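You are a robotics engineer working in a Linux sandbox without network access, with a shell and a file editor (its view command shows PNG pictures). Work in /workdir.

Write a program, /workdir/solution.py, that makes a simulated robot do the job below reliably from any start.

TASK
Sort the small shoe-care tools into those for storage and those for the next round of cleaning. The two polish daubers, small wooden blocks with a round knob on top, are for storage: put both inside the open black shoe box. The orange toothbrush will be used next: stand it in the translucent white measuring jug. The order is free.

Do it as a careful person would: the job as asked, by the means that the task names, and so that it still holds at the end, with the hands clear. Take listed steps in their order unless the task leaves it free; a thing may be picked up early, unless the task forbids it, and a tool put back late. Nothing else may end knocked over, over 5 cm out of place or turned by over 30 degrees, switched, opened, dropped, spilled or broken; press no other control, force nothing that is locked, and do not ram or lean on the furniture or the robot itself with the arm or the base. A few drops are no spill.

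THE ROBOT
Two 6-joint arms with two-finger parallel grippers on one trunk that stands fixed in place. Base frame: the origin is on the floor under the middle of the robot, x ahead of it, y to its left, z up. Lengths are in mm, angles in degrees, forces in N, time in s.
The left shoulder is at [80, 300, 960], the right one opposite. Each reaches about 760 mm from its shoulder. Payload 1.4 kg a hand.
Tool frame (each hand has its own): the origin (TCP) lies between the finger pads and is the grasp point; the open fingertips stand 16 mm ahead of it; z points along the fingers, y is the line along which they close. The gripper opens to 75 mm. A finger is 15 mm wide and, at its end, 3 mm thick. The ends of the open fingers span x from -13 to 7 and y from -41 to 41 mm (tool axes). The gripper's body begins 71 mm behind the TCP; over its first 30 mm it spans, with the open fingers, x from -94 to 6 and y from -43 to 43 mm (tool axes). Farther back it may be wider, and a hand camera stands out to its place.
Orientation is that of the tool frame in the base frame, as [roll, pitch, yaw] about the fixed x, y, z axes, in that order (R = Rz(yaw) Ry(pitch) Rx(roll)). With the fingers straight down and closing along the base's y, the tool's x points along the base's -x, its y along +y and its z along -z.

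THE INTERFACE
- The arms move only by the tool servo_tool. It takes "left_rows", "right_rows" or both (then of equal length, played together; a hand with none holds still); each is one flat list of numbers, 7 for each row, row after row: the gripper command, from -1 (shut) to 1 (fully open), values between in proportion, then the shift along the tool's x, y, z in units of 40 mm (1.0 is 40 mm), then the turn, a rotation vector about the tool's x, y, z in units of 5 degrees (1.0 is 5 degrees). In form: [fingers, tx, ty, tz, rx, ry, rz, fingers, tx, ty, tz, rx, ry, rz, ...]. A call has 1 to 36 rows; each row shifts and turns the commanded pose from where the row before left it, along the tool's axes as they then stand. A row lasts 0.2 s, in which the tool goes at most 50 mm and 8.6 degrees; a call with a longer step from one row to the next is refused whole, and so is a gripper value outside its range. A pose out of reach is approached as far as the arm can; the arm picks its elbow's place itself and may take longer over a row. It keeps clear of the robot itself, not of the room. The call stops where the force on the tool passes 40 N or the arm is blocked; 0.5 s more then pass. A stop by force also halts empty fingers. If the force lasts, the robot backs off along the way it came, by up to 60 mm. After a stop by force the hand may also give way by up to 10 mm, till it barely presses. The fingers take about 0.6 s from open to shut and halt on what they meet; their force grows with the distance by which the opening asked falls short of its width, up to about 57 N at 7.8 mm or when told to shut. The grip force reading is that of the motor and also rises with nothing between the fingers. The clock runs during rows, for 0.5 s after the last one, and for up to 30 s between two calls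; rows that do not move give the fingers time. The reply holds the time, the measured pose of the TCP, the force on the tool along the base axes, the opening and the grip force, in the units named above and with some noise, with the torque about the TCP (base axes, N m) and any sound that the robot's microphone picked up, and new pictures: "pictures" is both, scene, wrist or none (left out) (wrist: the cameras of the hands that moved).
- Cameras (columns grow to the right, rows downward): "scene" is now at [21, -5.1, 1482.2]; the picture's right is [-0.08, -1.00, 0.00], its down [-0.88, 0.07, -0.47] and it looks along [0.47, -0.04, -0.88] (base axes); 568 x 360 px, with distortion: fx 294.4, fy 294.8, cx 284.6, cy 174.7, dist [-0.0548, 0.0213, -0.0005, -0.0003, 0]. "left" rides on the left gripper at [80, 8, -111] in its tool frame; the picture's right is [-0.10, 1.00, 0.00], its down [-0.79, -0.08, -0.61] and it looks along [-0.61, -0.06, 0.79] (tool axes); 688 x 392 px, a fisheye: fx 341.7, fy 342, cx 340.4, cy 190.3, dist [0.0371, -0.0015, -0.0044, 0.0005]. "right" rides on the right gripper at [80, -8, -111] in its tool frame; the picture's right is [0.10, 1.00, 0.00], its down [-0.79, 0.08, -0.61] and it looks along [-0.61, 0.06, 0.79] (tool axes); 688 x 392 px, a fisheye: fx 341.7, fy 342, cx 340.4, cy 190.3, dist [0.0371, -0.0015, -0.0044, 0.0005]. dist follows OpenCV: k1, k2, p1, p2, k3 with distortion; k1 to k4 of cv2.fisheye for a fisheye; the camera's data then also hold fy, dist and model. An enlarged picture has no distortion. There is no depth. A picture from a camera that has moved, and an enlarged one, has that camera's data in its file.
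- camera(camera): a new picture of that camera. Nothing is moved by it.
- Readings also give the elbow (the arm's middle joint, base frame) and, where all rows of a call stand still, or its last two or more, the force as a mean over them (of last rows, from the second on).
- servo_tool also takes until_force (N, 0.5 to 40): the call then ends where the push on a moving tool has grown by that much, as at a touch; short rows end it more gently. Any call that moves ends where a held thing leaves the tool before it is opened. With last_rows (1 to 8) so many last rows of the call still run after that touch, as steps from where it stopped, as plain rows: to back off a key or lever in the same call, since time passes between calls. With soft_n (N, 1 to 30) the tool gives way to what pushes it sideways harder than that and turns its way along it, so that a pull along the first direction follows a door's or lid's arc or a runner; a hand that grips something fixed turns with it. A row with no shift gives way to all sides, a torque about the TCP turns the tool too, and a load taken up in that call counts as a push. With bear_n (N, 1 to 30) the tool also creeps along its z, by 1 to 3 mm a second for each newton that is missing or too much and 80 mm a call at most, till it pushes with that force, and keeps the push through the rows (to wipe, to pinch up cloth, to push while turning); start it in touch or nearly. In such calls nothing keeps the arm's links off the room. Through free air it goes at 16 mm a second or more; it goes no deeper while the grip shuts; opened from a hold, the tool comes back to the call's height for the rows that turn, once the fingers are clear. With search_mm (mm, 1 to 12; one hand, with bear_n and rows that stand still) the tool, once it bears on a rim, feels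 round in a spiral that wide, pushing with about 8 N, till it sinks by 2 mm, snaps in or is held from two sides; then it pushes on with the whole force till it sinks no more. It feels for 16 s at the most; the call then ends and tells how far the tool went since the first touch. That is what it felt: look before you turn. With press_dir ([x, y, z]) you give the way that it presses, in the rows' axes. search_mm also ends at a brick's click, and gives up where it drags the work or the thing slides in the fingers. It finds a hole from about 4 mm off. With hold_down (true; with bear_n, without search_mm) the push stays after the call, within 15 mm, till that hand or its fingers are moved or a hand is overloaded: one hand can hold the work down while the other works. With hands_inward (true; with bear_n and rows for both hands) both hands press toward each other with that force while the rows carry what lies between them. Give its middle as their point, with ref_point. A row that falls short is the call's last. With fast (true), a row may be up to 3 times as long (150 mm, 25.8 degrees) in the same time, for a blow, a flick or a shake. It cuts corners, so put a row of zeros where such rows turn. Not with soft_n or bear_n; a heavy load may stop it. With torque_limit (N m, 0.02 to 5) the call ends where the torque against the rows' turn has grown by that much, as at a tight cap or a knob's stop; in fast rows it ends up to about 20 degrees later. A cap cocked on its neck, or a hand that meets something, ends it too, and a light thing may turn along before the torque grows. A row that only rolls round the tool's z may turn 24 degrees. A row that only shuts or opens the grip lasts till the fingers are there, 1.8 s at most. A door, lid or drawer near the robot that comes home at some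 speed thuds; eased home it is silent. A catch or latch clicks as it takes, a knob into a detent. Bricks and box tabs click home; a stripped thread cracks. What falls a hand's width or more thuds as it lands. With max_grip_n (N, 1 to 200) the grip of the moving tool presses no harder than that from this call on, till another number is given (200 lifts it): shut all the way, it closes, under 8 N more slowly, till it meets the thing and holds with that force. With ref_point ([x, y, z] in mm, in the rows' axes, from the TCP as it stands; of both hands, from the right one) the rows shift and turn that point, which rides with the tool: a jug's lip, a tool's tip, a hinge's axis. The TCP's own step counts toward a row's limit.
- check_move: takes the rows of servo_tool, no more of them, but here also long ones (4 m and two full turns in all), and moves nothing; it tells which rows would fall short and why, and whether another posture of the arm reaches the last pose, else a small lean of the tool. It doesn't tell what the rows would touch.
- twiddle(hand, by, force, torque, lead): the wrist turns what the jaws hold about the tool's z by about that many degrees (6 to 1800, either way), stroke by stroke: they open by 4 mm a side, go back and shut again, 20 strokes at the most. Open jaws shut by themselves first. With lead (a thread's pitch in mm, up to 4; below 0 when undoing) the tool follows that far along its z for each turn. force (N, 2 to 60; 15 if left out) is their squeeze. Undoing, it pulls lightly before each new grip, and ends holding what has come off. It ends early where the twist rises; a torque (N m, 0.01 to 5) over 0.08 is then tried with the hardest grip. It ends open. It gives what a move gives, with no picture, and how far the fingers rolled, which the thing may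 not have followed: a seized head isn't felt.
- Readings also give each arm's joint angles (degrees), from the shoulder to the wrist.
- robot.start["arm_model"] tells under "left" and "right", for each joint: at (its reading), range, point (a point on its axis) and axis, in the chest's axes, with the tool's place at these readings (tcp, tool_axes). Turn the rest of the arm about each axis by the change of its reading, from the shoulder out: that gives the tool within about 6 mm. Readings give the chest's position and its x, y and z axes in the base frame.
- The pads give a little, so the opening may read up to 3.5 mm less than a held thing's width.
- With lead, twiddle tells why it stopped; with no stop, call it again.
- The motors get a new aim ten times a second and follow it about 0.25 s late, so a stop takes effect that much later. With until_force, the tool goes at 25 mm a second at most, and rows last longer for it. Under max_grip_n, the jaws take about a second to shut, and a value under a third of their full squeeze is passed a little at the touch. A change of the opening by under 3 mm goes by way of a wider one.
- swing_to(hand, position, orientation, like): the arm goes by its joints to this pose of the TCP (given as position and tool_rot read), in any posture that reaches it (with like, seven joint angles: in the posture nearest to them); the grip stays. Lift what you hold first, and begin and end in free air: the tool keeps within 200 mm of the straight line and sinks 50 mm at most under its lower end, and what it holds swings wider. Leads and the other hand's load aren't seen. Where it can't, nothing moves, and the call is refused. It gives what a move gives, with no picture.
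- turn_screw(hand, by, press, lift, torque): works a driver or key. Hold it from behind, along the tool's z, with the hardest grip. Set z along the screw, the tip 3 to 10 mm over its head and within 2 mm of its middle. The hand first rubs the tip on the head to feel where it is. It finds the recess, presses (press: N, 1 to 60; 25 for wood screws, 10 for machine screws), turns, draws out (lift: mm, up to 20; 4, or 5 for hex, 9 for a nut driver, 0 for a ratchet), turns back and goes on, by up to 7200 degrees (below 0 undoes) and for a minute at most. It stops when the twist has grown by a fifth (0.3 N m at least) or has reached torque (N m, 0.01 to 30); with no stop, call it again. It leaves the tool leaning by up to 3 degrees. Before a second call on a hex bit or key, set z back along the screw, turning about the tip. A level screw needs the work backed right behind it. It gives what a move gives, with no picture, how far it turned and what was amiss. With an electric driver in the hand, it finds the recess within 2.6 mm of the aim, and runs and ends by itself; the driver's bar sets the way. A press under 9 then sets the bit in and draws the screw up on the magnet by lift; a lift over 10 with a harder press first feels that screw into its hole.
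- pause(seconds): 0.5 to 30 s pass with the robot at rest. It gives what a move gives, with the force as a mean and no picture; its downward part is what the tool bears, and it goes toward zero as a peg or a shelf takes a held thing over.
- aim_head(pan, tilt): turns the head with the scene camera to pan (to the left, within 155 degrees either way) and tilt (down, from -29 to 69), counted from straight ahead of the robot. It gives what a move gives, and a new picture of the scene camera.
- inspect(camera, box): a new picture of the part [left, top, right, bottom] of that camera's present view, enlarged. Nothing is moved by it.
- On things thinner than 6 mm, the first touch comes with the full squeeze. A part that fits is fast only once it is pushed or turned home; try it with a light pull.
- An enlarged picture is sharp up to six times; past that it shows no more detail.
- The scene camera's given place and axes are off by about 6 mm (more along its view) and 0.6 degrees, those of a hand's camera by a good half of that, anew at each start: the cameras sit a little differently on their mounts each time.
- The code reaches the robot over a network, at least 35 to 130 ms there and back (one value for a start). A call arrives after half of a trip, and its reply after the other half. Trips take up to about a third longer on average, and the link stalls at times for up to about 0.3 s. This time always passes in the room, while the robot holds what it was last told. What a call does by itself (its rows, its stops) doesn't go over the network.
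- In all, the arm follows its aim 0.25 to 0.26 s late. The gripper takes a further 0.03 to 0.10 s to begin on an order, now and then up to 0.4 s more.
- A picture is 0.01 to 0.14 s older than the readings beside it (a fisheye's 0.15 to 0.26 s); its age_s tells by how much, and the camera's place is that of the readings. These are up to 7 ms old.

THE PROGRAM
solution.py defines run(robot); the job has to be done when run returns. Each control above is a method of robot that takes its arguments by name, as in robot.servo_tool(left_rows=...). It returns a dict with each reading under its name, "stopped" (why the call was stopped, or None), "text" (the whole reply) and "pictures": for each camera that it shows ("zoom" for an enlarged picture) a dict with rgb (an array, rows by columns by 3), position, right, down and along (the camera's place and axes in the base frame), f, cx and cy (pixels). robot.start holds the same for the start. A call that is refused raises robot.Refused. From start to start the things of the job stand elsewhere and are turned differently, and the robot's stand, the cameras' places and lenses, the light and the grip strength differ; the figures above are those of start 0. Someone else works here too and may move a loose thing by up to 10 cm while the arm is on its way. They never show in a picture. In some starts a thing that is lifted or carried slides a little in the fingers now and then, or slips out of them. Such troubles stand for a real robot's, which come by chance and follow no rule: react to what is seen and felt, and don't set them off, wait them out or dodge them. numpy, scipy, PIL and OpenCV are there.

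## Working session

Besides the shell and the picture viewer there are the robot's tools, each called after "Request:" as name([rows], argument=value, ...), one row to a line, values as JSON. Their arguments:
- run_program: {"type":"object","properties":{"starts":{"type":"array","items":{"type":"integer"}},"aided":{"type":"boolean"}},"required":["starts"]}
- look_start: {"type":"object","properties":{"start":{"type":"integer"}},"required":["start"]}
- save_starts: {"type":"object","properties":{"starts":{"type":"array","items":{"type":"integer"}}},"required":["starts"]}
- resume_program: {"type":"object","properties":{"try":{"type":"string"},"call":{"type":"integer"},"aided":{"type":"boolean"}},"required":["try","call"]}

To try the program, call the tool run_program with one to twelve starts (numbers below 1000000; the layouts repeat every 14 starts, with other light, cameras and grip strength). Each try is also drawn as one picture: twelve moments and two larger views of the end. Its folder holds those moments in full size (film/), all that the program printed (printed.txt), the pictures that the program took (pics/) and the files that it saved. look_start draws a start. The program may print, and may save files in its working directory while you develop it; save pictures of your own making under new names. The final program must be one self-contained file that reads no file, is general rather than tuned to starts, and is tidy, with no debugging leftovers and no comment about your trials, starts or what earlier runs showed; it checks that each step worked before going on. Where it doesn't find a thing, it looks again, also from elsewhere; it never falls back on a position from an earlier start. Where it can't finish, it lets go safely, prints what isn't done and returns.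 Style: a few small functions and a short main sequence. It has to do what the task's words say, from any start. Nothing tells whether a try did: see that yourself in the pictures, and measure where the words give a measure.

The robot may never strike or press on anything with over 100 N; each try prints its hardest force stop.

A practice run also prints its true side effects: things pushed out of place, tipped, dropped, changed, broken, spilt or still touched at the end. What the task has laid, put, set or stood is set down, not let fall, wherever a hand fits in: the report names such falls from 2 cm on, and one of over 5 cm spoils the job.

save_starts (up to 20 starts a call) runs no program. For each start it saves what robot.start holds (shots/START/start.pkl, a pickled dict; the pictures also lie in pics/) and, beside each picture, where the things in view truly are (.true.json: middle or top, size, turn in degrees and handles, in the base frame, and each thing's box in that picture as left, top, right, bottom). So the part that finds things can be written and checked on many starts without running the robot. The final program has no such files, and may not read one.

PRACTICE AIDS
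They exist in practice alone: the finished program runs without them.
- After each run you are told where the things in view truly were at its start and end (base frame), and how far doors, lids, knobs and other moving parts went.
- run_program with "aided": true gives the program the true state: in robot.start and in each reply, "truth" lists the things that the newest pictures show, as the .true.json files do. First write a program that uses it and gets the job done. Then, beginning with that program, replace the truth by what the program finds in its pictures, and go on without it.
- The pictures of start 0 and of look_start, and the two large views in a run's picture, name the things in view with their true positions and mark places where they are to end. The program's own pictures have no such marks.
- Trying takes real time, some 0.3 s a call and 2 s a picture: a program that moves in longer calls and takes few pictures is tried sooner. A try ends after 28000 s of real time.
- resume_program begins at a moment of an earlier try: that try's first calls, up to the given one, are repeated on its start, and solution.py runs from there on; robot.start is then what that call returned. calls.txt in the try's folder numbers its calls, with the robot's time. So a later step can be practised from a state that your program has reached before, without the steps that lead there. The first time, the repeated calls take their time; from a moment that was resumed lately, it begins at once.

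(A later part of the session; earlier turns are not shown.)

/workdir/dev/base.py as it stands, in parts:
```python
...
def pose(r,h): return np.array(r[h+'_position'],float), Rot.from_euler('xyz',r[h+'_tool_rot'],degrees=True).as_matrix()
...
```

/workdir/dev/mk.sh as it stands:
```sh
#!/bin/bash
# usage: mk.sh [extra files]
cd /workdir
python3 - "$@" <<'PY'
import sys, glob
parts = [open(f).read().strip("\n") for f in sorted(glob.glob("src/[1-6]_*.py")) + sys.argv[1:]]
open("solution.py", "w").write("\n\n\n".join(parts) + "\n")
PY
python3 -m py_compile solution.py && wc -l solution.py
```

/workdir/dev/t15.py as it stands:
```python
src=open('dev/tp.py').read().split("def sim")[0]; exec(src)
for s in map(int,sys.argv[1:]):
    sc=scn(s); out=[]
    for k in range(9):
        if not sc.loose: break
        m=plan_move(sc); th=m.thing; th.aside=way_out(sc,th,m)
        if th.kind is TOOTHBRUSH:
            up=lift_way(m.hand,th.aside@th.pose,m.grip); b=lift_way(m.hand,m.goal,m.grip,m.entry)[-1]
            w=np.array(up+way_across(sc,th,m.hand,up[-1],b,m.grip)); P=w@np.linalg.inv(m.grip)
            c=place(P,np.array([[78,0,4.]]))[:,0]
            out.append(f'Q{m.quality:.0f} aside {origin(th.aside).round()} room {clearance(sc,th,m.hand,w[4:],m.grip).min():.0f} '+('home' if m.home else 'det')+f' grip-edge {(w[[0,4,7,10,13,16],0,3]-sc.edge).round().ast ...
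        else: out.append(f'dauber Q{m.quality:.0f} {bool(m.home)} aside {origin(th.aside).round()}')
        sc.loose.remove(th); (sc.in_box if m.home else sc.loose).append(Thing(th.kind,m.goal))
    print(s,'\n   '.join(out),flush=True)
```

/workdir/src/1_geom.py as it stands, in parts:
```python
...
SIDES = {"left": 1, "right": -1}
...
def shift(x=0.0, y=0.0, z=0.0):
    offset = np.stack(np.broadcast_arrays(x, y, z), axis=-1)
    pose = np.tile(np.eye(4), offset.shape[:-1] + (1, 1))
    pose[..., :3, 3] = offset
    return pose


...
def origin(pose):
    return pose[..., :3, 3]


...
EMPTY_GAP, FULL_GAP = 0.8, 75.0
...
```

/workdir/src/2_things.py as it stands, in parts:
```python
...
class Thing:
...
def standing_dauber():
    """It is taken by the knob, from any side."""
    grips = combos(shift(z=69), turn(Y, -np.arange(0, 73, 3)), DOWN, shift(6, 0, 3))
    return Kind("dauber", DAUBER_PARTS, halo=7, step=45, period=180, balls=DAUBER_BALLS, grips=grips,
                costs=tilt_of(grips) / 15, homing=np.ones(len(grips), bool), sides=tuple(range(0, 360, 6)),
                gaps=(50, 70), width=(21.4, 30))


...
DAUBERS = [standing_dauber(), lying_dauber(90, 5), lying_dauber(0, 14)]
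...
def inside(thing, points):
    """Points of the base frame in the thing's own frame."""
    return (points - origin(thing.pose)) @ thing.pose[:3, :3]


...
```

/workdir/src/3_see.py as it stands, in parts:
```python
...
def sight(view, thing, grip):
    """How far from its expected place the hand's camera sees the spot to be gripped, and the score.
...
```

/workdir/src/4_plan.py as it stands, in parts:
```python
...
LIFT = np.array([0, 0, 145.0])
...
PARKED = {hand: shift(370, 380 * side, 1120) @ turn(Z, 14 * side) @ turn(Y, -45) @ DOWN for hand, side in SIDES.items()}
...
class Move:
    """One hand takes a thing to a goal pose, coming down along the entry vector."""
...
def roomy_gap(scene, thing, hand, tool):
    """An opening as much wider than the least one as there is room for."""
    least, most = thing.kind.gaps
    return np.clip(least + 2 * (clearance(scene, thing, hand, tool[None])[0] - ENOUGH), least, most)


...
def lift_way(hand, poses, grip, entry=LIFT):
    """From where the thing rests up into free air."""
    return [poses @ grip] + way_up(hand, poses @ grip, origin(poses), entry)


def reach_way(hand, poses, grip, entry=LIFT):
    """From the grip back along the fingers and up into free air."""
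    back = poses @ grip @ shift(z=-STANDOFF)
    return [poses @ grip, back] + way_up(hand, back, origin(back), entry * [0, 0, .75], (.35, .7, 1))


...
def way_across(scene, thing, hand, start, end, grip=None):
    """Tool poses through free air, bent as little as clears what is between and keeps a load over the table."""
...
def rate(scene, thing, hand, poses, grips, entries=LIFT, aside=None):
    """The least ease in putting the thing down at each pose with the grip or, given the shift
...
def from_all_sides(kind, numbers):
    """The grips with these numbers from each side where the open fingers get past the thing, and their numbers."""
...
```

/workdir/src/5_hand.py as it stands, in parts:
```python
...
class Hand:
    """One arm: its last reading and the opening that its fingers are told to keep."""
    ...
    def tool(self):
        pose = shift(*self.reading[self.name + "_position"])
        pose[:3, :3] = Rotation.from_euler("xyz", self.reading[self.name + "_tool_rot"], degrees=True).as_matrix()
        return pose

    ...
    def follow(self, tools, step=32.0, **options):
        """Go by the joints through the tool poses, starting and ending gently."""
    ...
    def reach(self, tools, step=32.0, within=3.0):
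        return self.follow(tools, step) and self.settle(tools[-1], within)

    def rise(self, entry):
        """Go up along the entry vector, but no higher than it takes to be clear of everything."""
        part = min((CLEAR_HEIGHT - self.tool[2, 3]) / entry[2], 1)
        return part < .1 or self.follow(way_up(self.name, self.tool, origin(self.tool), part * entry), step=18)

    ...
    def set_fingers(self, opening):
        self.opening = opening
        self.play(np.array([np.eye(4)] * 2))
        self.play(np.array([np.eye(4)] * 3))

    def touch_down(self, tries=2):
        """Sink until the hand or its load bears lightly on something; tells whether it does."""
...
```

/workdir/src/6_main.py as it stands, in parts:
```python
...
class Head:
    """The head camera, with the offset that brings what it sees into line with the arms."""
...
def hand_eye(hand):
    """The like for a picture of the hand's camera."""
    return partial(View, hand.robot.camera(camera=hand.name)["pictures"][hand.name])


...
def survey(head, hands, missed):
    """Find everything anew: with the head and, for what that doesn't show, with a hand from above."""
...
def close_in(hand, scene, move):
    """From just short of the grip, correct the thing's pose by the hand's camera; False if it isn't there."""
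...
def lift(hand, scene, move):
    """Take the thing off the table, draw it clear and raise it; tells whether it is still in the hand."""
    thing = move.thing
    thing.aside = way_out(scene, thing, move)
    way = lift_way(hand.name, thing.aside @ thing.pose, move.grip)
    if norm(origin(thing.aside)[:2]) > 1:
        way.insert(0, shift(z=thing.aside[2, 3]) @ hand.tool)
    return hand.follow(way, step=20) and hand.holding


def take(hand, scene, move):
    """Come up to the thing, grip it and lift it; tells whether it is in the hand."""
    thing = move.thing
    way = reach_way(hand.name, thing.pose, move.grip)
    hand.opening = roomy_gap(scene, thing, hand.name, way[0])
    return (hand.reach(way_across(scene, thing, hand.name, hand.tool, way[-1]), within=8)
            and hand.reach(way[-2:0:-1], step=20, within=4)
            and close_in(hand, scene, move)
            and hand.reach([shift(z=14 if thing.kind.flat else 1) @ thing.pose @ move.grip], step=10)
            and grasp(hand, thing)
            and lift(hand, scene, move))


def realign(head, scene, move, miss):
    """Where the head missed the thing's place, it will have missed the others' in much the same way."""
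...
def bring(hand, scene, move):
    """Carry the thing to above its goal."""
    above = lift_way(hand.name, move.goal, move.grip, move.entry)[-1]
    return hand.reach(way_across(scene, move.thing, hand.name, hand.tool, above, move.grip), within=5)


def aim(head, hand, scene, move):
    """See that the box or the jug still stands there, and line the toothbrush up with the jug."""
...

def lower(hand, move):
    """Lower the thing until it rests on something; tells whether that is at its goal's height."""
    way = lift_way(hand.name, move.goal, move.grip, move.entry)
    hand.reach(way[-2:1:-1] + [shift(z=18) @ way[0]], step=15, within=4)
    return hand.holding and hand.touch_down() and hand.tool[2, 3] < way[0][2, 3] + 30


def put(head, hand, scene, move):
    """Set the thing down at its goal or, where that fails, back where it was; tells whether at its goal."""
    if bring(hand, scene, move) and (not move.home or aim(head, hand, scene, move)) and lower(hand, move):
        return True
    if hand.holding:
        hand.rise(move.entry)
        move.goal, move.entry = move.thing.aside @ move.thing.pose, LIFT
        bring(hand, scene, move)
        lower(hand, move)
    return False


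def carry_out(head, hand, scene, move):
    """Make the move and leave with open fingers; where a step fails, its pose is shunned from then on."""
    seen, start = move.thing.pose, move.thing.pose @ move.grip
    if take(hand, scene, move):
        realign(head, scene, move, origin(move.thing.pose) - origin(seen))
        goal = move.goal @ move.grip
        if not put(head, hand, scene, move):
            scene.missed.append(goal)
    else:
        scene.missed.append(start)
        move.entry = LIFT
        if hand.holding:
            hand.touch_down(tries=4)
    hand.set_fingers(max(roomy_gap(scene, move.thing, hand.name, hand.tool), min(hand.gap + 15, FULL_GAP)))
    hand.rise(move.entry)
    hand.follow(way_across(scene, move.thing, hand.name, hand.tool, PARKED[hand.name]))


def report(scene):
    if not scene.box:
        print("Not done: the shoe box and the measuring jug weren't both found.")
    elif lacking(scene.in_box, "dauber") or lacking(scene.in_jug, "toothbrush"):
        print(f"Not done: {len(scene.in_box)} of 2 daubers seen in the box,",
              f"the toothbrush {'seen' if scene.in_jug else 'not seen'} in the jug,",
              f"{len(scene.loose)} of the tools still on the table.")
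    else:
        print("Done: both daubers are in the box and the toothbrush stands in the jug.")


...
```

Request:
run_program(starts=[178,182,1044,1088,1021,1116,1042,1058,1076,1117,1082,1038])

```text
start 178: the program ran to its end; ended at 245 s after 126 calls; force stops 0; side effects: none; picture: runs/032_start178/film.png
truly, at the start (base frame, mm): black polish dauber middle [579.0, 125.0, 790.0], turned -84.0 degrees; shoe box middle [560.0, 340.0, 808.0], turned -90.0 degrees; brown polish dauber middle [701.0, 137.0, 790.0], turned -11.0 degrees; toothbrush middle [561.0, 41.0, 758.0], turned -1.0 degrees; measuring jug middle [640.0, -79.0, 822.0], turned 3.0 degrees; wooden shoe brush middle [765.0, -235.0, 767.0], turned -32.0 degrees; scrubber handle middle [761.0, -71.0, 803.0], turned to 14.9 degrees (shut 0.0, open 80.0); front box flap middle [730.0, 585.0, 954.0], turned to 0.1 degrees (shut -245.0, open 0.0)
truly, at the end (base frame, mm): black polish dauber middle [586.0, 384.0, 794.0], turned -59.0 degrees; shoe box middle [560.0, 340.0, 808.0], turned -90.0 degrees; brown polish dauber middle [557.0, 282.0, 794.0], turned -120.0 degrees; toothbrush middle [645.0, -82.0, 841.0], turned -26.0 degrees; measuring jug middle [640.0, -79.0, 822.0], turned 3.0 degrees; front box flap middle [730.0, 585.0, 954.0], turned to 0.1 degrees (shut -245.0, open 0.0)
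truly, parts that move: scrubber handle turns from 0 (shut) to 80 (open) degrees: 14.9 at the start, 14.9 to 14.9 on the way, 14.9 at the end; front box flap turns from -245 (shut) to 0 (open) degrees: 0.1 at the start, 0.1 to 0.1 on the way, 0.1 at the end; right box flap turns from -255 (shut) to 0 (open) degrees: 0.1 at the start, 0.1 to 0.1 on the way, 0.1 at the end
ld23 lt*22 rt19 ld12 Done: both daubers are in the box and the toothbrush stands in the jug.

start 182: the program ran to its end; ended at 241 s after 123 calls; force stops 0; side effects: none; picture: runs/032_start182/film.png
truly, at the start (base frame, mm): black polish dauber middle [464.0, -1.0, 790.0], turned -83.0 degrees; shoe box middle [584.0, 243.0, 808.0], turned -79.0 degrees; brown polish dauber middle [686.0, 21.0, 790.0], turned 33.0 degrees; toothbrush middle [518.0, -98.0, 758.0], turned 29.0 degrees; measuring jug middle [553.0, -283.0, 822.0], turned 172.0 degrees; box lid middle [560.0, 620.0, 768.0], turned -90.0 degrees; wooden shoe brush middle [765.0, -335.0, 767.0], turned -32.0 degrees; front box flap middle [730.0, 485.0, 954.0], turned to 0.1 degrees (shut -245.0, open 0.0); scrubber handle middle [761.0, -171.0, 803.0], turned to 14.9 degrees (shut 0.0, open 80.0)
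truly, at the end (base frame, mm): black polish dauber middle [564.0, 231.0, 794.0], turned 14.0 degrees; shoe box middle [584.0, 243.0, 808.0], turned -79.0 degrees; brown polish dauber middle [597.0, 306.0, 794.0], turned 104.0 degrees; toothbrush middle [571.0, -267.0, 841.0], turned 83.0 degrees; measuring jug middle [553.0, -283.0, 822.0], turned 173.0 degrees; front box flap middle [730.0, 485.0, 954.0], turned to 0.1 degrees (shut -245.0, open 0.0)
truly, parts that move: front box flap turns from -245 (shut) to 0 (open) degrees: 0.1 at the start, 0.1 to 0.1 on the way, 0.1 at the end; scrubber handle turns from 0 (shut) to 80 (open) degrees: 14.9 at the start, 14.9 to 14.9 on the way, 14.9 at the end; right box flap turns from -255 (shut) to 0 (open) degrees: 0.1 at the start, 0.1 to 0.1 on the way, 0.1 at the end
ld27 ld16 rt*17 rt18 Done: both daubers are in the box and the toothbrush stands in the jug.

start 1044: the program ran to its end; ended at 254 s after 128 calls; force stops 0; side effects: none; picture: runs/032_start1044/film.png
truly, at the start (base frame, mm): black polish dauber middle [644.0, -36.0, 790.0], turned 156.0 degrees; shoe box middle [512.0, 261.0, 808.0], turned -91.0 degrees; brown polish dauber middle [664.0, 31.0, 790.0], turned 67.0 degrees; toothbrush middle [512.0, -102.0, 758.0], turned 26.0 degrees; measuring jug middle [518.0, -357.0, 822.0], turned -43.0 degrees; box lid middle [560.0, 620.0, 768.0], turned -90.0 degrees; front box flap middle [730.0, 485.0, 954.0], turned to 0.1 degrees (shut -245.0, open 0.0); wooden shoe brush middle [765.0, -335.0, 767.0], turned -32.0 degrees; scrubber handle middle [761.0, -171.0, 803.0], turned to 14.9 degrees (shut 0.0, open 80.0)
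truly, at the end (base frame, mm): black polish dauber middle [536.0, 288.0, 794.0], turned -137.0 degrees; shoe box middle [512.0, 261.0, 808.0], turned -91.0 degrees; brown polish dauber middle [521.0, 171.0, 794.0], turned -28.0 degrees; toothbrush middle [509.0, -362.0, 839.0], turned -86.0 degrees; measuring jug middle [518.0, -357.0, 822.0], turned -43.0 degrees; front box flap middle [730.0, 485.0, 954.0], turned to 0.1 degrees (shut -245.0, open 0.0)
truly, parts that move: front box flap turns from -245 (shut) to 0 (open) degrees: 0.1 at the start, 0.1 to 0.1 on the way, 0.1 at the end; scrubber handle turns from 0 (shut) to 80 (open) degrees: 14.9 at the start, 14.9 to 14.9 on the way, 14.9 at the end; right box flap turns from -255 (shut) to 0 (open) degrees: 0.1 at the start, 0.1 to 0.1 on the way, 0.1 at the end
ld19 ld17 rt*22 rt22 Done: both daubers are in the box and the toothbrush stands in the jug.

start 1088: the program ran to its end; ended at 250 s after 132 calls; force stops 0; side effects: none; picture: runs/032_start1088/film.png
truly, at the start (base frame, mm): black polish dauber middle [579.0, 125.0, 790.0], turned -84.0 degrees; shoe box middle [560.0, 340.0, 808.0], turned -90.0 degrees; brown polish dauber middle [701.0, 137.0, 790.0], turned -11.0 degrees; toothbrush middle [561.0, 41.0, 758.0], turned -1.0 degrees; measuring jug middle [640.0, -79.0, 822.0], turned 3.0 degrees; wooden shoe brush middle [765.0, -235.0, 767.0], turned -32.0 degrees; scrubber handle middle [761.0, -71.0, 803.0], turned to 14.9 degrees (shut 0.0, open 80.0); front box flap middle [730.0, 585.0, 954.0], turned to 0.1 degrees (shut -245.0, open 0.0)
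truly, at the end (base frame, mm): black polish dauber middle [556.0, 378.0, 794.0], turned -58.0 degrees; shoe box middle [560.0, 340.0, 808.0], turned -90.0 degrees; brown polish dauber middle [602.0, 300.0, 794.0], turned -109.0 degrees; toothbrush middle [636.0, -71.0, 839.0], turned 49.0 degrees; measuring jug middle [640.0, -79.0, 822.0], turned 3.0 degrees; front box flap middle [730.0, 585.0, 954.0], turned to 0.1 degrees (shut -245.0, open 0.0)
truly, parts that move: scrubber handle turns from 0 (shut) to 80 (open) degrees: 14.9 at the start, 14.9 to 14.9 on the way, 14.9 at the end; front box flap turns from -245 (shut) to 0 (open) degrees: 0.1 at the start, 0.1 to 0.1 on the way, 0.1 at the end; right box flap turns from -255 (shut) to 0 (open) degrees: 0.1 at the start, 0.1 to 0.1 on the way, 0.1 at the end
ld23 lt*22 rt22 ld7 Done: both daubers are in the box and the toothbrush stands in the jug.

start 1021: the program ran to its end; ended at 251 s after 125 calls; force stops 0; side effects: none; picture: runs/032_start1021/film.png
truly, at the start (base frame, mm): black polish dauber middle [510.0, -3.0, 790.0], turned 157.0 degrees; shoe box middle [503.0, 263.0, 808.0], turned 1.0 degrees; brown polish dauber middle [648.0, 49.0, 790.0], turned -53.0 degrees; toothbrush middle [510.0, -155.0, 758.0], turned -180.0 degrees; measuring jug middle [470.0, -372.0, 822.0], turned 96.0 degrees; front box flap middle [680.0, 485.0, 954.0], turned to 0.1 degrees (shut -245.0, open 0.0); box lid middle [510.0, 620.0, 768.0], turned -90.0 degrees; charging lead plug middle [795.0, 281.0, 753.0], turned 165.0 degrees; wooden shoe brush middle [715.0, -335.0, 767.0], turned -32.0 degrees; scrubber handle middle [711.0, -171.0, 803.0], turned to 14.9 degrees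 (shut 0.0, open 80.0)
truly, at the end (base frame, mm): black polish dauber middle [477.0, 265.0, 794.0], turned 136.0 degrees; shoe box middle [503.0, 263.0, 808.0], turned 1.0 degrees; brown polish dauber middle [558.0, 265.0, 794.0], turned -31.0 degrees; toothbrush middle [478.0, -401.0, 839.0], turned -52.0 degrees; measuring jug middle [470.0, -372.0, 822.0], turned 96.0 degrees; front box flap middle [680.0, 485.0, 954.0], turned to 0.1 degrees (shut -245.0, open 0.0); box lid middle [510.0, 620.0, 768.0], turned -90.0 degrees
truly, parts that move: front box flap turns from -245 (shut) to 0 (open) degrees: 0.1 at the start, 0.1 to 0.1 on the way, 0.1 at the end; scrubber handle turns from 0 (shut) to 80 (open) degrees: 14.9 at the start, 14.9 to 14.9 on the way, 14.9 at the end; right box flap turns from -255 (shut) to 0 (open) degrees: 0.1 at the start, 0.1 to 0.1 on the way, 0.1 at the end
ld25 ld26 rt15   sight [-10, -54, 8] 0.77
  take False gap 36.0
rt*22 rt18 Done: both daubers are in the box and the toothbrush stands in the jug.

start 1116: the program ran to its end; ended at 405 s after 197 calls; force stops 0; side effects: none; picture: runs/032_start1116/film.png
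truly, at the start (base frame, mm): black polish dauber middle [579.0, 125.0, 790.0], turned -84.0 degrees; shoe box middle [560.0, 340.0, 808.0], turned -90.0 degrees; brown polish dauber middle [701.0, 137.0, 790.0], turned -11.0 degrees; toothbrush middle [561.0, 41.0, 758.0], turned -1.0 degrees; measuring jug middle [640.0, -79.0, 822.0], turned 3.0 degrees; wooden shoe brush middle [765.0, -235.0, 767.0], turned -32.0 degrees; scrubber handle middle [761.0, -71.0, 803.0], turned to 14.9 degrees (shut 0.0, open 80.0); front box flap middle [730.0, 585.0, 954.0], turned to 0.1 degrees (shut -245.0, open 0.0)
truly, at the end (base frame, mm): black polish dauber middle [562.0, 378.0, 794.0], turned -61.0 degrees; shoe box middle [560.0, 340.0, 808.0], turned -90.0 degrees; brown polish dauber middle [559.0, 299.0, 794.0], turned -120.0 degrees; toothbrush middle [642.0, -67.0, 842.0], turned 41.0 degrees; measuring jug middle [640.0, -79.0, 822.0], turned 3.0 degrees; front box flap middle [730.0, 585.0, 954.0], turned to 0.1 degrees (shut -245.0, open 0.0)
truly, parts that move: scrubber handle turns from 0 (shut) to 80 (open) degrees: 14.9 at the start, 14.9 to 14.9 on the way, 14.9 at the end; front box flap turns from -245 (shut) to 0 (open) degrees: 0.1 at the start, 0.1 to 0.1 on the way, 0.1 at the end; right box flap turns from -255 (shut) to 0 (open) degrees: 0.1 at the start, 0.1 to 0.1 on the way, 0.1 at the end
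ld24 lt*22 rt*22   take False gap 0.0
lt*22    stop: l  the held thing left the tool;  [513, 17, 913] gap 0.0
  take False gap 0.0
lt*19 rt22 ld15 Done: both daubers are in the box and the toothbrush stands in the jug.

start 1042: the program ran to its end; ended at 326 s after 164 calls; force stops 0; side effects: brown dauber was dropped, not set down; brown polish dauber was let fall 11 cm into its place; picture: runs/032_start1042/film.png
truly, at the start (base frame, mm): black polish dauber middle [444.0, 24.0, 790.0], turned -87.0 degrees; shoe box middle [567.0, 227.0, 808.0], turned 89.0 degrees; brown polish dauber middle [651.0, 26.0, 790.0], turned 21.0 degrees; toothbrush middle [560.0, -90.0, 758.0], turned -19.0 degrees; measuring jug middle [521.0, -251.0, 822.0], turned 33.0 degrees; wooden shoe brush middle [715.0, -335.0, 767.0], turned -32.0 degrees; front box flap middle [680.0, 485.0, 954.0], turned to 0.1 degrees (shut -245.0, open 0.0); scrubber handle middle [711.0, -171.0, 803.0], turned to 14.9 degrees (shut 0.0, open 80.0); box lid middle [510.0, 620.0, 768.0], turned -90.0 degrees; white scrubber middle [778.0, -205.0, 778.0], turned -27.0 degrees; scrubber pad middle [771.0, -201.0, 759.0]
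truly, at the end (base frame, mm): black polish dauber middle [557.0, 211.0, 794.0], turned 89.0 degrees; shoe box middle [568.0, 227.0, 808.0], turned 89.0 degrees; brown polish dauber middle [614.0, 284.0, 771.0], turned -150.0 degrees; toothbrush middle [525.0, -273.0, 842.0], turned -44.0 degrees; measuring jug middle [521.0, -251.0, 822.0], turned 33.0 degrees; front box flap middle [680.0, 485.0, 954.0], turned to 0.1 degrees (shut -245.0, open 0.0); box lid middle [510.0, 620.0, 768.0], turned -90.0 degrees
truly, parts that move: front box flap turns from -245 (shut) to 0 (open) degrees: 0.1 at the start, 0.1 to 0.1 on the way, 0.1 at the end; scrubber handle turns from 0 (shut) to 80 (open) degrees: 14.9 at the start, 14.9 to 14.9 on the way, 14.9 at the end; right box flap turns from -255 (shut) to 0 (open) degrees: 0.1 at the start, 0.1 to 0.1 on the way, 0.1 at the end
ld27 rt*16   take False gap 0.0
rt*13 rt22 rd*12 ld24    stop: l  the held thing left the tool;  [572, 289, 900] gap 0.0
  lower False dz 84 gap 0.0
S B dau[570, 202]/93:0.68 dauL[625, 269]/110:0.87 J 1
Done: both daubers are in the box and the toothbrush stands in the jug.

start 1058: the program ran to its end; ended at 254 s after 125 calls; force stops 0; side effects: none; picture: runs/032_start1058/film.png
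truly, at the start (base frame, mm): black polish dauber middle [644.0, -36.0, 790.0], turned 156.0 degrees; shoe box middle [512.0, 261.0, 808.0], turned -91.0 degrees; brown polish dauber middle [664.0, 31.0, 790.0], turned 67.0 degrees; toothbrush middle [512.0, -102.0, 758.0], turned 26.0 degrees; measuring jug middle [518.0, -357.0, 822.0], turned -43.0 degrees; box lid middle [560.0, 620.0, 768.0], turned -90.0 degrees; front box flap middle [730.0, 485.0, 954.0], turned to 0.1 degrees (shut -245.0, open 0.0); wooden shoe brush middle [765.0, -335.0, 767.0], turned -32.0 degrees; scrubber handle middle [761.0, -171.0, 803.0], turned to 14.9 degrees (shut 0.0, open 80.0)
truly, at the end (base frame, mm): black polish dauber middle [518.0, 304.0, 794.0], turned -109.0 degrees; shoe box middle [512.0, 261.0, 808.0], turned -91.0 degrees; brown polish dauber middle [520.0, 219.0, 794.0], turned -10.0 degrees; toothbrush middle [525.0, -365.0, 843.0], turned -37.0 degrees; measuring jug middle [518.0, -357.0, 822.0], turned -43.0 degrees; front box flap middle [730.0, 485.0, 954.0], turned to 0.1 degrees (shut -245.0, open 0.0)
truly, parts that move: front box flap turns from -245 (shut) to 0 (open) degrees: 0.1 at the start, 0.1 to 0.1 on the way, 0.1 at the end; scrubber handle turns from 0 (shut) to 80 (open) degrees: 14.9 at the start, 14.9 to 14.9 on the way, 14.9 at the end; right box flap turns from -255 (shut) to 0 (open) degrees: 0.1 at the start, 0.1 to 0.1 on the way, 0.1 at the end
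ld17 ld24 rt*22 rt22 Done: both daubers are in the box and the toothbrush stands in the jug.

start 1076: the program ran to its end; ended at 170 s after 91 calls; force stops 0; side effects: none; picture: runs/032_start1076/film.png
truly, at the start (base frame, mm): black polish dauber middle [617.0, 48.0, 790.0], turned -61.0 degrees; shoe box middle [593.0, 306.0, 808.0], turned 91.0 degrees; brown polish dauber middle [685.0, 73.0, 790.0], turned -152.0 degrees; toothbrush middle [711.0, -47.0, 758.0], turned -173.0 degrees; measuring jug middle [521.0, -281.0, 822.0], turned 166.0 degrees; wooden shoe brush middle [765.0, -285.0, 767.0], turned -32.0 degrees; front box flap middle [730.0, 535.0, 954.0], turned to 0.1 degrees (shut -245.0, open 0.0); scrubber handle middle [761.0, -121.0, 803.0], turned to 14.9 degrees (shut 0.0, open 80.0); box lid middle [560.0, 670.0, 768.0], turned -90.0 degrees
truly, at the end (base frame, mm): black polish dauber middle [599.0, 201.0, 794.0], turned -123.0 degrees; shoe box middle [593.0, 306.0, 808.0], turned 91.0 degrees; brown polish dauber middle [596.0, 349.0, 794.0], turned -87.0 degrees; toothbrush middle [538.0, -302.0, 840.0], turned -81.0 degrees; measuring jug middle [521.0, -281.0, 822.0], turned 166.0 degrees; front box flap middle [730.0, 535.0, 954.0], turned to 0.1 degrees (shut -245.0, open 0.0)
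truly, parts that move: front box flap turns from -245 (shut) to 0 (open) degrees: 0.1 at the start, 0.1 to 0.1 on the way, 0.1 at the end; scrubber handle turns from 0 (shut) to 80 (open) degrees: 14.9 at the start, 14.9 to 14.9 on the way, 14.9 at the end; right box flap turns from -255 (shut) to 0 (open) degrees: 0.1 at the start, 0.1 to 0.1 on the way, 0.1 at the end
ld21 ld15 rt15 Done: both daubers are in the box and the toothbrush stands in the jug.

start 1117: the program ran to its end; ended at 323 s after 154 calls; force stops 0; side effects: none; picture: runs/032_start1117/film.png
truly, at the start (base frame, mm): black polish dauber middle [566.0, 12.0, 790.0], turned -155.0 degrees; shoe box middle [557.0, 267.0, 808.0], turned 67.0 degrees; brown polish dauber middle [649.0, -25.0, 790.0], turned -19.0 degrees; toothbrush middle [628.0, -101.0, 758.0], turned -166.0 degrees; measuring jug middle [558.0, -351.0, 822.0], turned -123.0 degrees; box lid middle [560.0, 620.0, 768.0], turned -90.0 degrees; front box flap middle [730.0, 485.0, 954.0], turned to 0.1 degrees (shut -245.0, open 0.0); wooden shoe brush middle [765.0, -335.0, 767.0], turned -32.0 degrees; scrubber handle middle [761.0, -171.0, 803.0], turned to 14.9 degrees (shut 0.0, open 80.0); white scrubber middle [828.0, -205.0, 778.0], turned -27.0 degrees
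truly, at the end (base frame, mm): black polish dauber middle [534.0, 189.0, 794.0], turned 101.0 degrees; shoe box middle [558.0, 267.0, 808.0], turned 67.0 degrees; brown polish dauber middle [573.0, 220.0, 771.0], turned 65.0 degrees; toothbrush middle [579.0, -321.0, 838.0], turned 59.0 degrees; measuring jug middle [558.0, -351.0, 822.0], turned -122.0 degrees; front box flap middle [730.0, 485.0, 954.0], turned to 0.1 degrees (shut -245.0, open 0.0)
truly, parts that move: front box flap turns from -245 (shut) to 0 (open) degrees: 0.1 at the start, 0.1 to 0.1 on the way, 0.1 at the end; scrubber handle turns from 0 (shut) to 80 (open) degrees: 14.9 at the start, 14.9 to 14.9 on the way, 14.9 at the end; right box flap turns from -255 (shut) to 0 (open) degrees: 0.1 at the start, 0.1 to 0.1 on the way, 0.1 at the end
ld19    stop: l  the held thing left the tool;  [587, 302, 964] gap 0.0
  bring False gap 0.0
S too[641, -100]/-165:0.95 dau[578, 11]/23:0.85 B dauL[591, 221]/161:0.83 J 0
ld24 rt15   sight [-46, -1, 60] 0.31
  take False gap 36.0
rt15    stop: r  the held thing left the tool;  [592, -30, 905] gap 0.0
  take False gap 0.0
rt15 Done: both daubers are in the box and the toothbrush stands in the jug.

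start 1082: the program ran to its end; ended at 221 s after 106 calls; force stops 0; side effects: none; picture: runs/032_start1082/film.png
truly, at the start (base frame, mm): black polish dauber middle [471.0, 78.0, 790.0], turned 126.0 degrees; shoe box middle [473.0, 325.0, 808.0], turned -94.0 degrees; brown polish dauber middle [637.0, 167.0, 790.0], turned -88.0 degrees; toothbrush middle [470.0, -29.0, 758.0], turned 153.0 degrees; measuring jug middle [470.0, -252.0, 822.0], turned 13.0 degrees; front box flap middle [680.0, 535.0, 954.0], turned to 0.1 degrees (shut -245.0, open 0.0); box lid middle [510.0, 670.0, 768.0], turned -90.0 degrees; charging lead plug middle [795.0, 331.0, 753.0], turned 165.0 degrees; wooden shoe brush middle [715.0, -285.0, 767.0], turned -32.0 degrees
truly, at the end (base frame, mm): black polish dauber middle [486.0, 345.0, 794.0], turned -7.0 degrees; shoe box middle [473.0, 325.0, 808.0], turned -94.0 degrees; brown polish dauber middle [480.0, 277.0, 794.0], turned 165.0 degrees; toothbrush middle [465.0, -246.0, 838.0], turned 67.0 degrees; measuring jug middle [470.0, -252.0, 822.0], turned 13.0 degrees; front box flap middle [680.0, 535.0, 954.0], turned to 0.1 degrees (shut -245.0, open 0.0)
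truly, parts that move: front box flap turns from -245 (shut) to 0 (open) degrees: 0.1 at the start, 0.1 to 0.1 on the way, 0.1 at the end; right box flap turns from -255 (shut) to 0 (open) degrees: 0.1 at the start, 0.1 to 0.1 on the way, 0.1 at the end; scrubber handle turns from 0 (shut) to 80 (open) degrees: 14.9 at the start, 14.9 to 14.9 on the way, 14.9 at the end
ld18 ld27 rt22   sight [5, -41, 12] 0.40
  take False gap 36.1
rt22 Done: both daubers are in the box and the toothbrush stands in the jug.

start 1038: the program ran to its end; ended at 210 s after 114 calls; force stops 0; side effects: none; picture: runs/032_start1038/film.png
truly, at the start (base frame, mm): black polish dauber middle [501.0, 69.0, 790.0], turned 166.0 degrees; shoe box middle [593.0, 280.0, 808.0], turned 80.0 degrees; brown polish dauber middle [705.0, -9.0, 790.0], turned -170.0 degrees; toothbrush middle [586.0, -97.0, 758.0], turned 162.0 degrees; measuring jug middle [523.0, -284.0, 822.0], turned 141.0 degrees; wooden shoe brush middle [765.0, -285.0, 767.0], turned -32.0 degrees; front box flap middle [730.0, 535.0, 954.0], turned to 0.1 degrees (shut -245.0, open 0.0); scrubber handle middle [761.0, -121.0, 803.0], turned to 14.9 degrees (shut 0.0, open 80.0); box lid middle [560.0, 670.0, 768.0], turned -90.0 degrees
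truly, at the end (base frame, mm): black polish dauber middle [577.0, 260.0, 794.0], turned 110.0 degrees; shoe box middle [593.0, 280.0, 808.0], turned 80.0 degrees; brown polish dauber middle [647.0, 288.0, 794.0], turned -98.0 degrees; toothbrush middle [537.0, -298.0, 835.0], turned -84.0 degrees; measuring jug middle [523.0, -284.0, 822.0], turned 141.0 degrees; front box flap middle [730.0, 535.0, 954.0], turned to 0.1 degrees (shut -245.0, open 0.0)
truly, parts that move: front box flap turns from -245 (shut) to 0 (open) degrees: 0.1 at the start, 0.1 to 0.1 on the way, 0.1 at the end; scrubber handle turns from 0 (shut) to 80 (open) degrees: 14.9 at the start, 14.9 to 14.9 on the way, 14.9 at the end; right box flap turns from -255 (shut) to 0 (open) degrees: 0.1 at the start, 0.1 to 0.1 on the way, 0.1 at the end
ld26 rt15   take False gap 0.0
ld14 rt15 Done: both daubers are in the box and the toothbrush stands in the jug.
```

```bash
cd /workdir && awk '/ M l dau/{n++} n>=2' runs/032_start1042/trace.txt | cut -c1-210 | head -24; grep survey runs/032_start1042/trace.txt | tail -2; echo; awk '/ M l dau/{n++} n==1' runs/032_start1117/trace.txt | cut -c1-210 | head -18; grep -n . runs/032_start1042/calls.txt | tail -32 | cut -d: -f2 | tr '\n' ';'; echo; grep -B14 "take False gap 0.0" runs/032_start1038/trace.txt runs/032_start1042/trace.txt runs/032_start1116/trace.txt -h | grep -E "r 2 |r 1 |lift|sight|r 1[0-9]|r 9" | cut -c1-120
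```

```text
 M l dau -> box Q24 tilt 51 aslant 0.0
   l 18   t 289.6 at [581, -21, 964] gap 70.3 F [4, -2, 3] want [583, -24, 956] sp 34 
   l 2   t 290.5 at [582, -24, 954] gap 70.3 F [-5, 4, 0] want [583, -23, 958] sp 34 
   l 7   t 292.5 at [585, -27, 854] gap 70.3 F [0, 0, 2] want [583, -24, 847] sp 64 
   l 2   t 293.4 at [583, -26, 847] gap 70.3 F [-3, 2, 2] want [583, -25, 849] sp 63 
  sight [6, -10, 17] 0.96
   l 3   t 295.5 at [594, -34, 856] gap 70.3 F [-7, 5, 1] want [595, -36, 859] sp 46 
  sight [4, -1, 0] 0.98
   l 2   t 297.4 at [598, -37, 857] gap 70.3 F [-9, 7, 0] want [599, -37, 858] sp 43 
   l 6   t 299.2 at [634, -47, 830] gap 70.3 F [-9, 5, 0] want [634, -44, 830] sp 14 
   l 2   t 300.1 at [635, -45, 831] gap 70.3 F [1, -1, 1] want [634, -45, 830] sp 14 
   l 1   t 301.3 at [634, -44, 829] gap 23.2 F [-8, 5, 0] 
   l 2   t 302.2 at [634, -44, 829] gap 23.2 F [-8, 5, 1] 
   l 10   t 304.8 at [627, -38, 976] gap 20.9 F [8, -5, 0] want [626, -39, 999] sp 13 
  lift True aside [0, 0, 26]
  take True gap 20.9
   l 16   t 308.6 at [563, 282, 962] gap 20.9 F [10, -5, 1] want [562, 287, 960] sp 26 
   l 2   t 309.6 at [561, 284, 962] gap 20.9 F [-1, 0, 0] want [562, 286, 960] sp 25 
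  bring True gap 20.9
  aim True [572, 288, 753]
   l 10  STOP 7 (left hand): the held thing left the tool; the commanded pose is now the  t 313.5 at [572, 289, 900] gap 0.0 F [6, -2, 0] want [572, 286, 833] sp 24 
  lower False dz 84 gap 0.0
   l 1   t 314.6 at [571, 289, 900] gap 70.0 F [0, 0, -2] 
   l 2   t 315.6 at [571, 289, 900] gap 70.0 F [-1, 0, -1] 
survey sho[566, 220]/89:0.71 mea[523, -247]/29:0.86 dau[626, -33]/120:0.91 inbox dau[566, 211]/125:0.69 injug 1 edge 398.0 offset [14, -8, 0]
survey sho[575, 214]/88:0.73 mea[527, -253]/29:0.87 inbox dau[570, 202]/93:0.68 dauL[625, 269]/110:0.87 injug 1 edge 406.0 offset [20, -15, 0]

 M l dau -> box Q19 tilt 54 aslant 0.0
   l 18   t 20.5 at [613, -8, 965] gap 70.0 F [3, -2, 2] want [611, -10, 953] sp 19 
   l 2   t 21.5 at [612, -8, 955] gap 70.0 F [-13, 9, -4] want [612, -10, 956] sp 18 
   l 7   t 23.5 at [613, -13, 848] gap 70.0 F [1, 1, 2] want [611, -10, 845] sp 47 
   l 2   t 24.4 at [610, -9, 837] gap 70.0 F [5, -5, 0] want [611, -11, 846] sp 46 
   l 2   t 25.4 at [609, -10, 837] gap 70.0 F [6, -4, -3] want [611, -10, 843] sp 47 
   l 2   t 26.4 at [610, -10, 838] gap 70.0 F [4, -2, -1] want [611, -10, 843] sp 47 
  sight [6, -25, 10] 0.94
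   l 5   t 28.8 at [623, -32, 862] gap 70.0 F [-6, 6, 2] want [621, -33, 846] sp 44 
   l 3   t 29.9 at [623, -34, 852] gap 70.0 F [-7, 8, 1] want [622, -33, 850] sp 44 
   l 2   t 30.9 at [622, -33, 847] gap 70.0 F [-5, 4, 1] want [622, -34, 848] sp 44 
  sight [0, 0, 0] 0.80
   l 2   t 32.8 at [622, -34, 846] gap 70.0 F [5, -2, 0] want [621, -33, 846] sp 44 
   l 6   t 34.5 at [661, -37, 824] gap 70.0 F [-10, 6, 2] want [662, -35, 823] sp 13 
   l 1   t 35.7 at [662, -38, 823] gap 22.2 F [-7, 5, 2] 
   l 2   t 36.7 at [662, -38, 824] gap 22.2 F [0, 0, 1] 
   l 10   t 39.3 at [654, -28, 967] gap 22.2 F [-2, 1, -3] want [653, -30, 992] sp 18 
  lift True aside [0, 0, 26]
133 272.6 s servo_tool;134 275.2 s servo_tool;135 279.3 s servo_tool;136 280.3 s aim_head;137 280.5 s inspect;138 283.2 s inspect;139 284.3 s inspect;140 289.6 s servo_tool;141 290.5 s servo_tool;142 292.5 s servo_tool;143 293.4 s servo_tool;144 293.5 s camera;145 295.5 s servo_tool;146 295.6 s camera;147 297.4 s servo_tool;148 299.2 s servo_tool;149 300.1 s servo_tool;150 301.3 s servo_tool;151 302.2 s servo_tool;152 304.8 s servo_tool;153 308.6 s servo_tool;154 309.6 s servo_tool;155 310.6 s aim_head;156 310.8 s inspect;157 313.5 s servo_tool;158 314.6 s servo_tool;159 315.6 s servo_tool;160 318.1 s servo_tool;161 321.3 s servo_tool;162 322.4 s aim_head;163 322.5 s inspect;164 325.7 s inspect;
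   r 15   t 70.2 at [508, -77, 917] gap 36.0 F [-4, -5, -1] want [508, -72, 914] sp 90 
   r 2   t 73.1 at [510, -72, 805] gap 36.0 F [3, 2, 0] want [510, -71, 806] sp 118 
  sight [-1, 0, -9] 1.05
   r 2   t 78.7 at [544, -83, 769] gap 36.0 F [-4, -2, 1] want [542, -85, 769] sp 105 
   r 1   t 84.2 at [546, -82, 764] gap 15.7 F [-7, -3, 6] 
   r 2   t 85.2 at [546, -82, 764] gap 15.7 F [-8, -4, 6] 
   r 1   t 90.9 at [548, -80, 763] gap 0.0 F [-4, -2, 5] 
   r 2   t 91.9 at [548, -80, 763] gap 0.0 F [-5, -1, 5] 
  sight [-2, -11, 0] 0.99
   r 2   t 80.5 at [527, -107, 809] gap 36.0 F [0, 1, 0] want [529, -107, 812] sp 47 
   r 2   t 81.5 at [529, -108, 809] gap 36.0 F [2, 0, 0] want [529, -107, 812] sp 47 
   r 2   t 82.4 at [530, -108, 809] gap 36.0 F [2, 1, 0] want [529, -107, 812] sp 47 
   r 2   t 84.7 at [542, -104, 785] gap 36.0 F [-5, -1, 1] want [541, -105, 784] sp 40 
   r 2   t 85.7 at [543, -104, 782] gap 36.0 F [-10, -4, 0] want [541, -104, 782] sp 40 
   r 1   t 91.2 at [544, -106, 768] gap 16.1 F [-2, -1, 5] 
   r 2   t 92.2 at [544, -106, 768] gap 16.1 F [-3, -1, 5] 
   r 1   t 97.7 at [542, -111, 767] gap 0.0 F [2, -1, 6] 
   r 2   t 98.7 at [542, -111, 767] gap 0.0 F [2, 0, 7] 
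  sight [-3, 16, -2] 0.94
   r 2   t 137.6 at [496, 11, 807] gap 36.0 F [-6, -3, 0] want [494, 10, 808] sp 23 
  sight [-1, 5, -3] 0.94
   r 2   t 141.4 at [493, 16, 806] gap 36.0 F [0, -1, 1] want [494, 15, 805] sp 22 
   r 1   t 148.7 at [495, 38, 767] gap 16.2 F [0, 0, 4] 
   r 2   t 149.7 at [495, 38, 767] gap 16.2 F [-1, -2, 6] 
   r 1   t 155.1 at [496, 38, 767] gap 13.7 F [-2, -3, 6] 
   r 2   t 156.1 at [496, 38, 767] gap 13.7 F [-2, -2, 6] 
   r 11   t 159.0 at [504, 23, 892] gap 0.0 F [-4, -2, -3] want [507, 23, 927] sp 23 
  lift False aside [17, -10, 26]
  sight [-7, -8, 2] 1.11
  lift False aside [20, 0, 26]
```

```bash
cd /workdir && cat > dev/t23.py <<'E'
import glob,re,sys,collections
n=collections.Counter()
for f in sorted(glob.glob('runs/0*/trace.txt')):
    if int(f.split('/')[1][:3])<int(sys.argv[1]): continue
    txt=open(f).read()
    for mv in txt.split('\n M ')[1:]:
        L=mv.split('\n'); w=L[0].split(); gaps=[];on=False;tag=[]
        for l in L[1:]:
            m=re.match(r'\s+[lr] (\d+) .*gap (\S+)',l)
            if m:
                g=float(m[2]); k=int(m[1])
                if not on and k==1 and g<30 and not(w[1]!='dau' and 15<g<17): on=True
                elif on and k==1: break
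                if on: gaps.append(g); tag.append(str(g))
            elif on and re.match(r'\s+(take|bring|lower)',l): tag.append(l.split()[0])
        if len(gaps)>3:
            n[w[1]]+=1
            if max(gaps[1:])-min(gaps[1:])>.9:
                t=[x for i,x in enumerate(tag) if i==0 or x!=tag[i-1]]; print(f.split('/')[1],*w[:2],w[3],*w[-3:-2],'|',*t)
print(n)
E
python3 dev/t23.py 9
```

```text
015_start145 r too jug 21 | 6.2 take 5.9 bring 5.9 0.0 lower
016_start6 r too jug 24 | 8.5 0.0 take 0.0 bring
016_start6 r too jug 24 | 8.5 0.0 take 0.0 bring
032_start1042 l dau box 51 | 23.2 20.9 take 20.9 bring 0.0 lower
032_start1117 l dau box 54 | 22.2 take 0.0 bring
Counter({'dau': 162, 'too': 129})
```

```bash
cd /workdir && python3 - <<'E'
def sub(p,a,b):
    s=open(p).read(); assert s.count(a)==1,(p,a,s.count(a)); open(p,'w').write(s.replace(a,b))
p='src/6_main.py'
sub(p,'''draw it clear and raise it; tells whether it is still in the hand."""
    thing = move.thing
''','''draw it clear and raise it; tells whether it hasn't slid in the fingers."""
    thing, gripped = move.thing, hand.gap
''')
sub(p,"    return hand.follow(way, step=20) and hand.holding\n","    return hand.follow(way, step=20) and hand.holding and hand.gap > gripped - 1.3\n")
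sub(p,"grip it and lift it; tells whether it is in the hand.","grip it and lift it; tells whether it is held well.")
s=open(p).read()
old=s[s.index('def lower('):s.index('def report(')]
sub(p,old,'''def lower(hand, move):
    """Lower the thing until it rests on something; tells whether that is at its goal's height."""
    way = lift_way(hand.name, move.goal, move.grip, move.entry)
    below = [tool for tool in way[-2:1:-1] + [shift(z=18) @ way[0]] if tool[2, 3] < hand.tool[2, 3]]
    if hand.holding and below:
        hand.reach(below, step=15, within=4)
    return hand.holding and hand.touch_down() and hand.tool[2, 3] < way[0][2, 3] + 30


def undone(move):
    """The move that sets the thing down where it was lifted."""
    return replace(move, goal=move.thing.aside @ move.thing.pose, entry=LIFT)


def put(head, hand, scene, move):
    """Set the thing down at its goal; tells whether it rests there."""
    return bring(hand, scene, move) and (not move.home or aim(head, hand, scene, move)) and lower(hand, move)


def withdraw(hand, scene, move):
    """Open the fingers and leave, upward first."""
    hand.set_fingers(max(roomy_gap(scene, move.thing, hand.name, hand.tool), min(hand.gap + 15, FULL_GAP)))
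    hand.rise(move.entry)
    hand.follow(way_across(scene, move.thing, hand.name, hand.tool, PARKED[hand.name]))


def carry_out(head, hand, scene, move):
    """Make the move. Where a step fails, the thing is set back and that pose is shunned from then on."""
    seen, start = move.thing.pose, move.thing.pose @ move.grip
    if not take(hand, scene, move):
        scene.missed.append(start)
        move = undone(move)
        lower(hand, move)
    else:
        realign(head, scene, move, origin(move.thing.pose) - origin(seen))
        goal = move.goal @ move.grip
        if not put(head, hand, scene, move):
            scene.missed.append(goal)
            if hand.holding:
                hand.rise(move.entry)
                move = undone(move)
                bring(hand, scene, move)
                lower(hand, move)
    withdraw(hand, scene, move)


''')
E
cat > dev/probe.py <<'E'
def run(robot):
    head, hands = Head(robot), {name: Hand(robot, name) for name in SIDES}
    scene = survey(head, hands, [])
    d = min((t for t in scene.loose if t.kind is DAUBERS[0]), key=lambda t: t.pose[0, 3]); d.aside = shift(z=26)
    grips, numbers = from_all_sides(d.kind, [13])
    q = rate(scene, d, "left", d.pose, grips, aside=d.aside); g0 = grips[q.argmax()]
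    move = Move(0, "left", d, g0, d.pose, LIFT); hand = hands["left"]
    way = reach_way("left", d.pose, g0); hand.opening = 60
    hand.reach(way_across(scene, d, "left", hand.tool, way[-1]), within=8); hand.reach(way[-2:0:-1], step=20, within=4)
    for dx, dz in ((0, 0), (4, 3), (8, 3), (12, 3), (16, 3), (8, 9), (14, 9), (-4, 3), (-7, 3), (8, -4)):
        move.grip = g0; close_in(hand, scene, move)
        hand.reach([d.pose @ move.grip @ shift(dx, 0, dz)], step=10, within=2); hand.set_fingers(0); g = hand.gap
        k = origin(hand.tool @ shift(-6 - dx, 0, -3 - dz)); th = Thing(d.kind, shift(*(k - origin(d.pose @ shift(z=69)))) @ d.pose)
        off, s = sight(hand_eye(hand)(k, 90, [th]), th, shift(z=69)); kn = inside(Thing(None, hand.tool), k + off).round()
        t = hand.tool; hand.follow([shift(z=25) @ t], step=20); g2 = hand.gap
        print(dx, dz, "knob", kn, round(s, 2), "gap", g, g2)
        hand.touch_down(); hand.set_fingers(60); hand.follow([hand.tool @ shift(z=-50)], step=15)
        hand.reach([d.pose @ g0 @ shift(z=-55)], step=15)
E
awk 'length>120' src/*; dev/mk.sh dev/probe.py
```

```text
1196 solution.py
```

Request:
run_program(starts=[13], aided=true)

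```text
start 13: the program ran to its end; ended at 249 s after 175 calls; force stops 0; side effects: none; picture: runs/033_start13/film.png
truly, at the start (base frame, mm): black polish dauber middle [510.0, -3.0, 790.0], turned 157.0 degrees; shoe box middle [503.0, 263.0, 808.0], turned 1.0 degrees; brown polish dauber middle [648.0, 49.0, 790.0], turned -53.0 degrees; toothbrush middle [510.0, -155.0, 758.0], turned -180.0 degrees; measuring jug middle [470.0, -372.0, 822.0], turned 96.0 degrees; front box flap middle [680.0, 485.0, 954.0], turned to 0.1 degrees (shut -245.0, open 0.0); box lid middle [510.0, 620.0, 768.0], turned -90.0 degrees; charging lead plug middle [795.0, 281.0, 753.0], turned 165.0 degrees; wooden shoe brush middle [715.0, -335.0, 767.0], turned -32.0 degrees; scrubber handle middle [711.0, -171.0, 803.0], turned to 14.9 degrees (shut 0.0, open 80.0)
truly, at the end (base frame, mm): black polish dauber middle [574.0, -50.0, 790.0], turned 160.0 degrees; shoe box middle [503.0, 263.0, 808.0], turned 1.0 degrees; brown polish dauber middle [648.0, 49.0, 790.0], turned -53.0 degrees; toothbrush middle [510.0, -155.0, 758.0], turned -180.0 degrees; measuring jug middle [470.0, -372.0, 822.0], turned 96.0 degrees; scrubber handle middle [711.0, -171.0, 803.0], turned to 14.9 degrees (shut 0.0, open 80.0); white scrubber middle [778.0, -205.0, 778.0], turned -27.0 degrees; scrubber pad middle [771.0, -201.0, 759.0]; wooden shoe brush middle [715.0, -335.0, 767.0], turned -32.0 degrees; cream charging lead middle [845.0, -252.0, 850.0]; charging lead plug middle [795.0, 281.0, 753.0], turned 165.0 degrees
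truly, parts that move: front box flap turns from -245 (shut) to 0 (open) degrees: 0.1 at the start, 0.1 to 0.1 on the way, 0.1 at the end; scrubber handle turns from 0 (shut) to 80 (open) degrees: 14.9 at the start, 14.9 to 14.9 on the way, 14.9 at the end
0 0 knob [-7.  1. -4.] 0.82 gap 23.4 23.4
4 3 knob [-9.  0. -5.] 0.89 gap 23.8 23.8
8 3 knob [-15.   0.  -7.] 0.89 gap 23.8 23.8
12 3 knob [-18.   0.  -6.] 0.87 gap 23.8 23.8
16 3 knob [-20.   1.  -4.] 0.83 gap 23.8 23.8
8 9 knob [-12.  -0. -16.] 0.87 gap 23.1 23.1
14 9 knob [-22.  -1. -14.] 0.89 gap 32.5 32.5
-4 3 knob [-2.  1. -6.] 0.84 gap 23.4 23.4
-7 3 knob [ 1.  1. -6.] 0.85 gap 23.4 23.4
8 -4 knob [-15.   1.   0.] 0.84 gap 23.8 23.8
```

```bash
cd /workdir && sed -i 's/DOWN, shift(6, 0, 3))/DOWN, shift(10, 0, 4))/' src/2_things.py && grep -n "shift(10, 0, 4)" src/2_things.py
(python3 dev/t15.py 0 1 2 3 4 5 6) > /tmp/a.txt 2>&1 & cd /workdir; python3 dev/t15.py 7 8 9 10 11 12 13 > /tmp/b.txt 2>&1; wait; cat /tmp/a.txt /tmp/b.txt | sed 's/aside \[[^]]*\]//; s/grip-edge.*//; s/room [0-9]*//; s/dauber /d/' | tr -s ' ' | tr '\n' ';' | sed 's/;\([0-9]\)/\n\1/g'; dev/mk.sh dev/trace.py
```

```text
102:    grips = combos(shift(z=69), turn(Y, -np.arange(0, 73, 3)), DOWN, shift(10, 0, 4))
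0 dQ27 True ; dQ16 True ; Q17 det ; Q22 home 
1 dQ25 True ; dQ27 True ; Q15 home 
2 dQ26 True ; dQ16 True ; Q15 home 
3 dQ22 True ; dQ24 True ; Q15 det ; Q21 home 
4 dQ16 True ; dQ27 True ; Q22 home 
5 dQ27 True ; dQ10 True ; Q8 det ; Q20 det ; Q21 home 
6 dQ27 True ; dQ15 False ; dQ27 True ; Q15 det ; Q22 home 
7 dQ23 True ; Q19 home ; dQ4 False ; dQ19 True 
8 dQ14 True ; dQ23 True ; Q22 det ; Q22 home 
9 dQ17 True ; dQ26 True ; Q20 home 
10 dQ24 True ; Q21 det ; Q22 home ; dQ13 True 
11 dQ17 True ; dQ24 True ; Q15 home 
12 dQ23 True ; dQ15 True ; Q15 home 
13 dQ25 True ; dQ27 True ; Q15 home ;1235 solution.py
```

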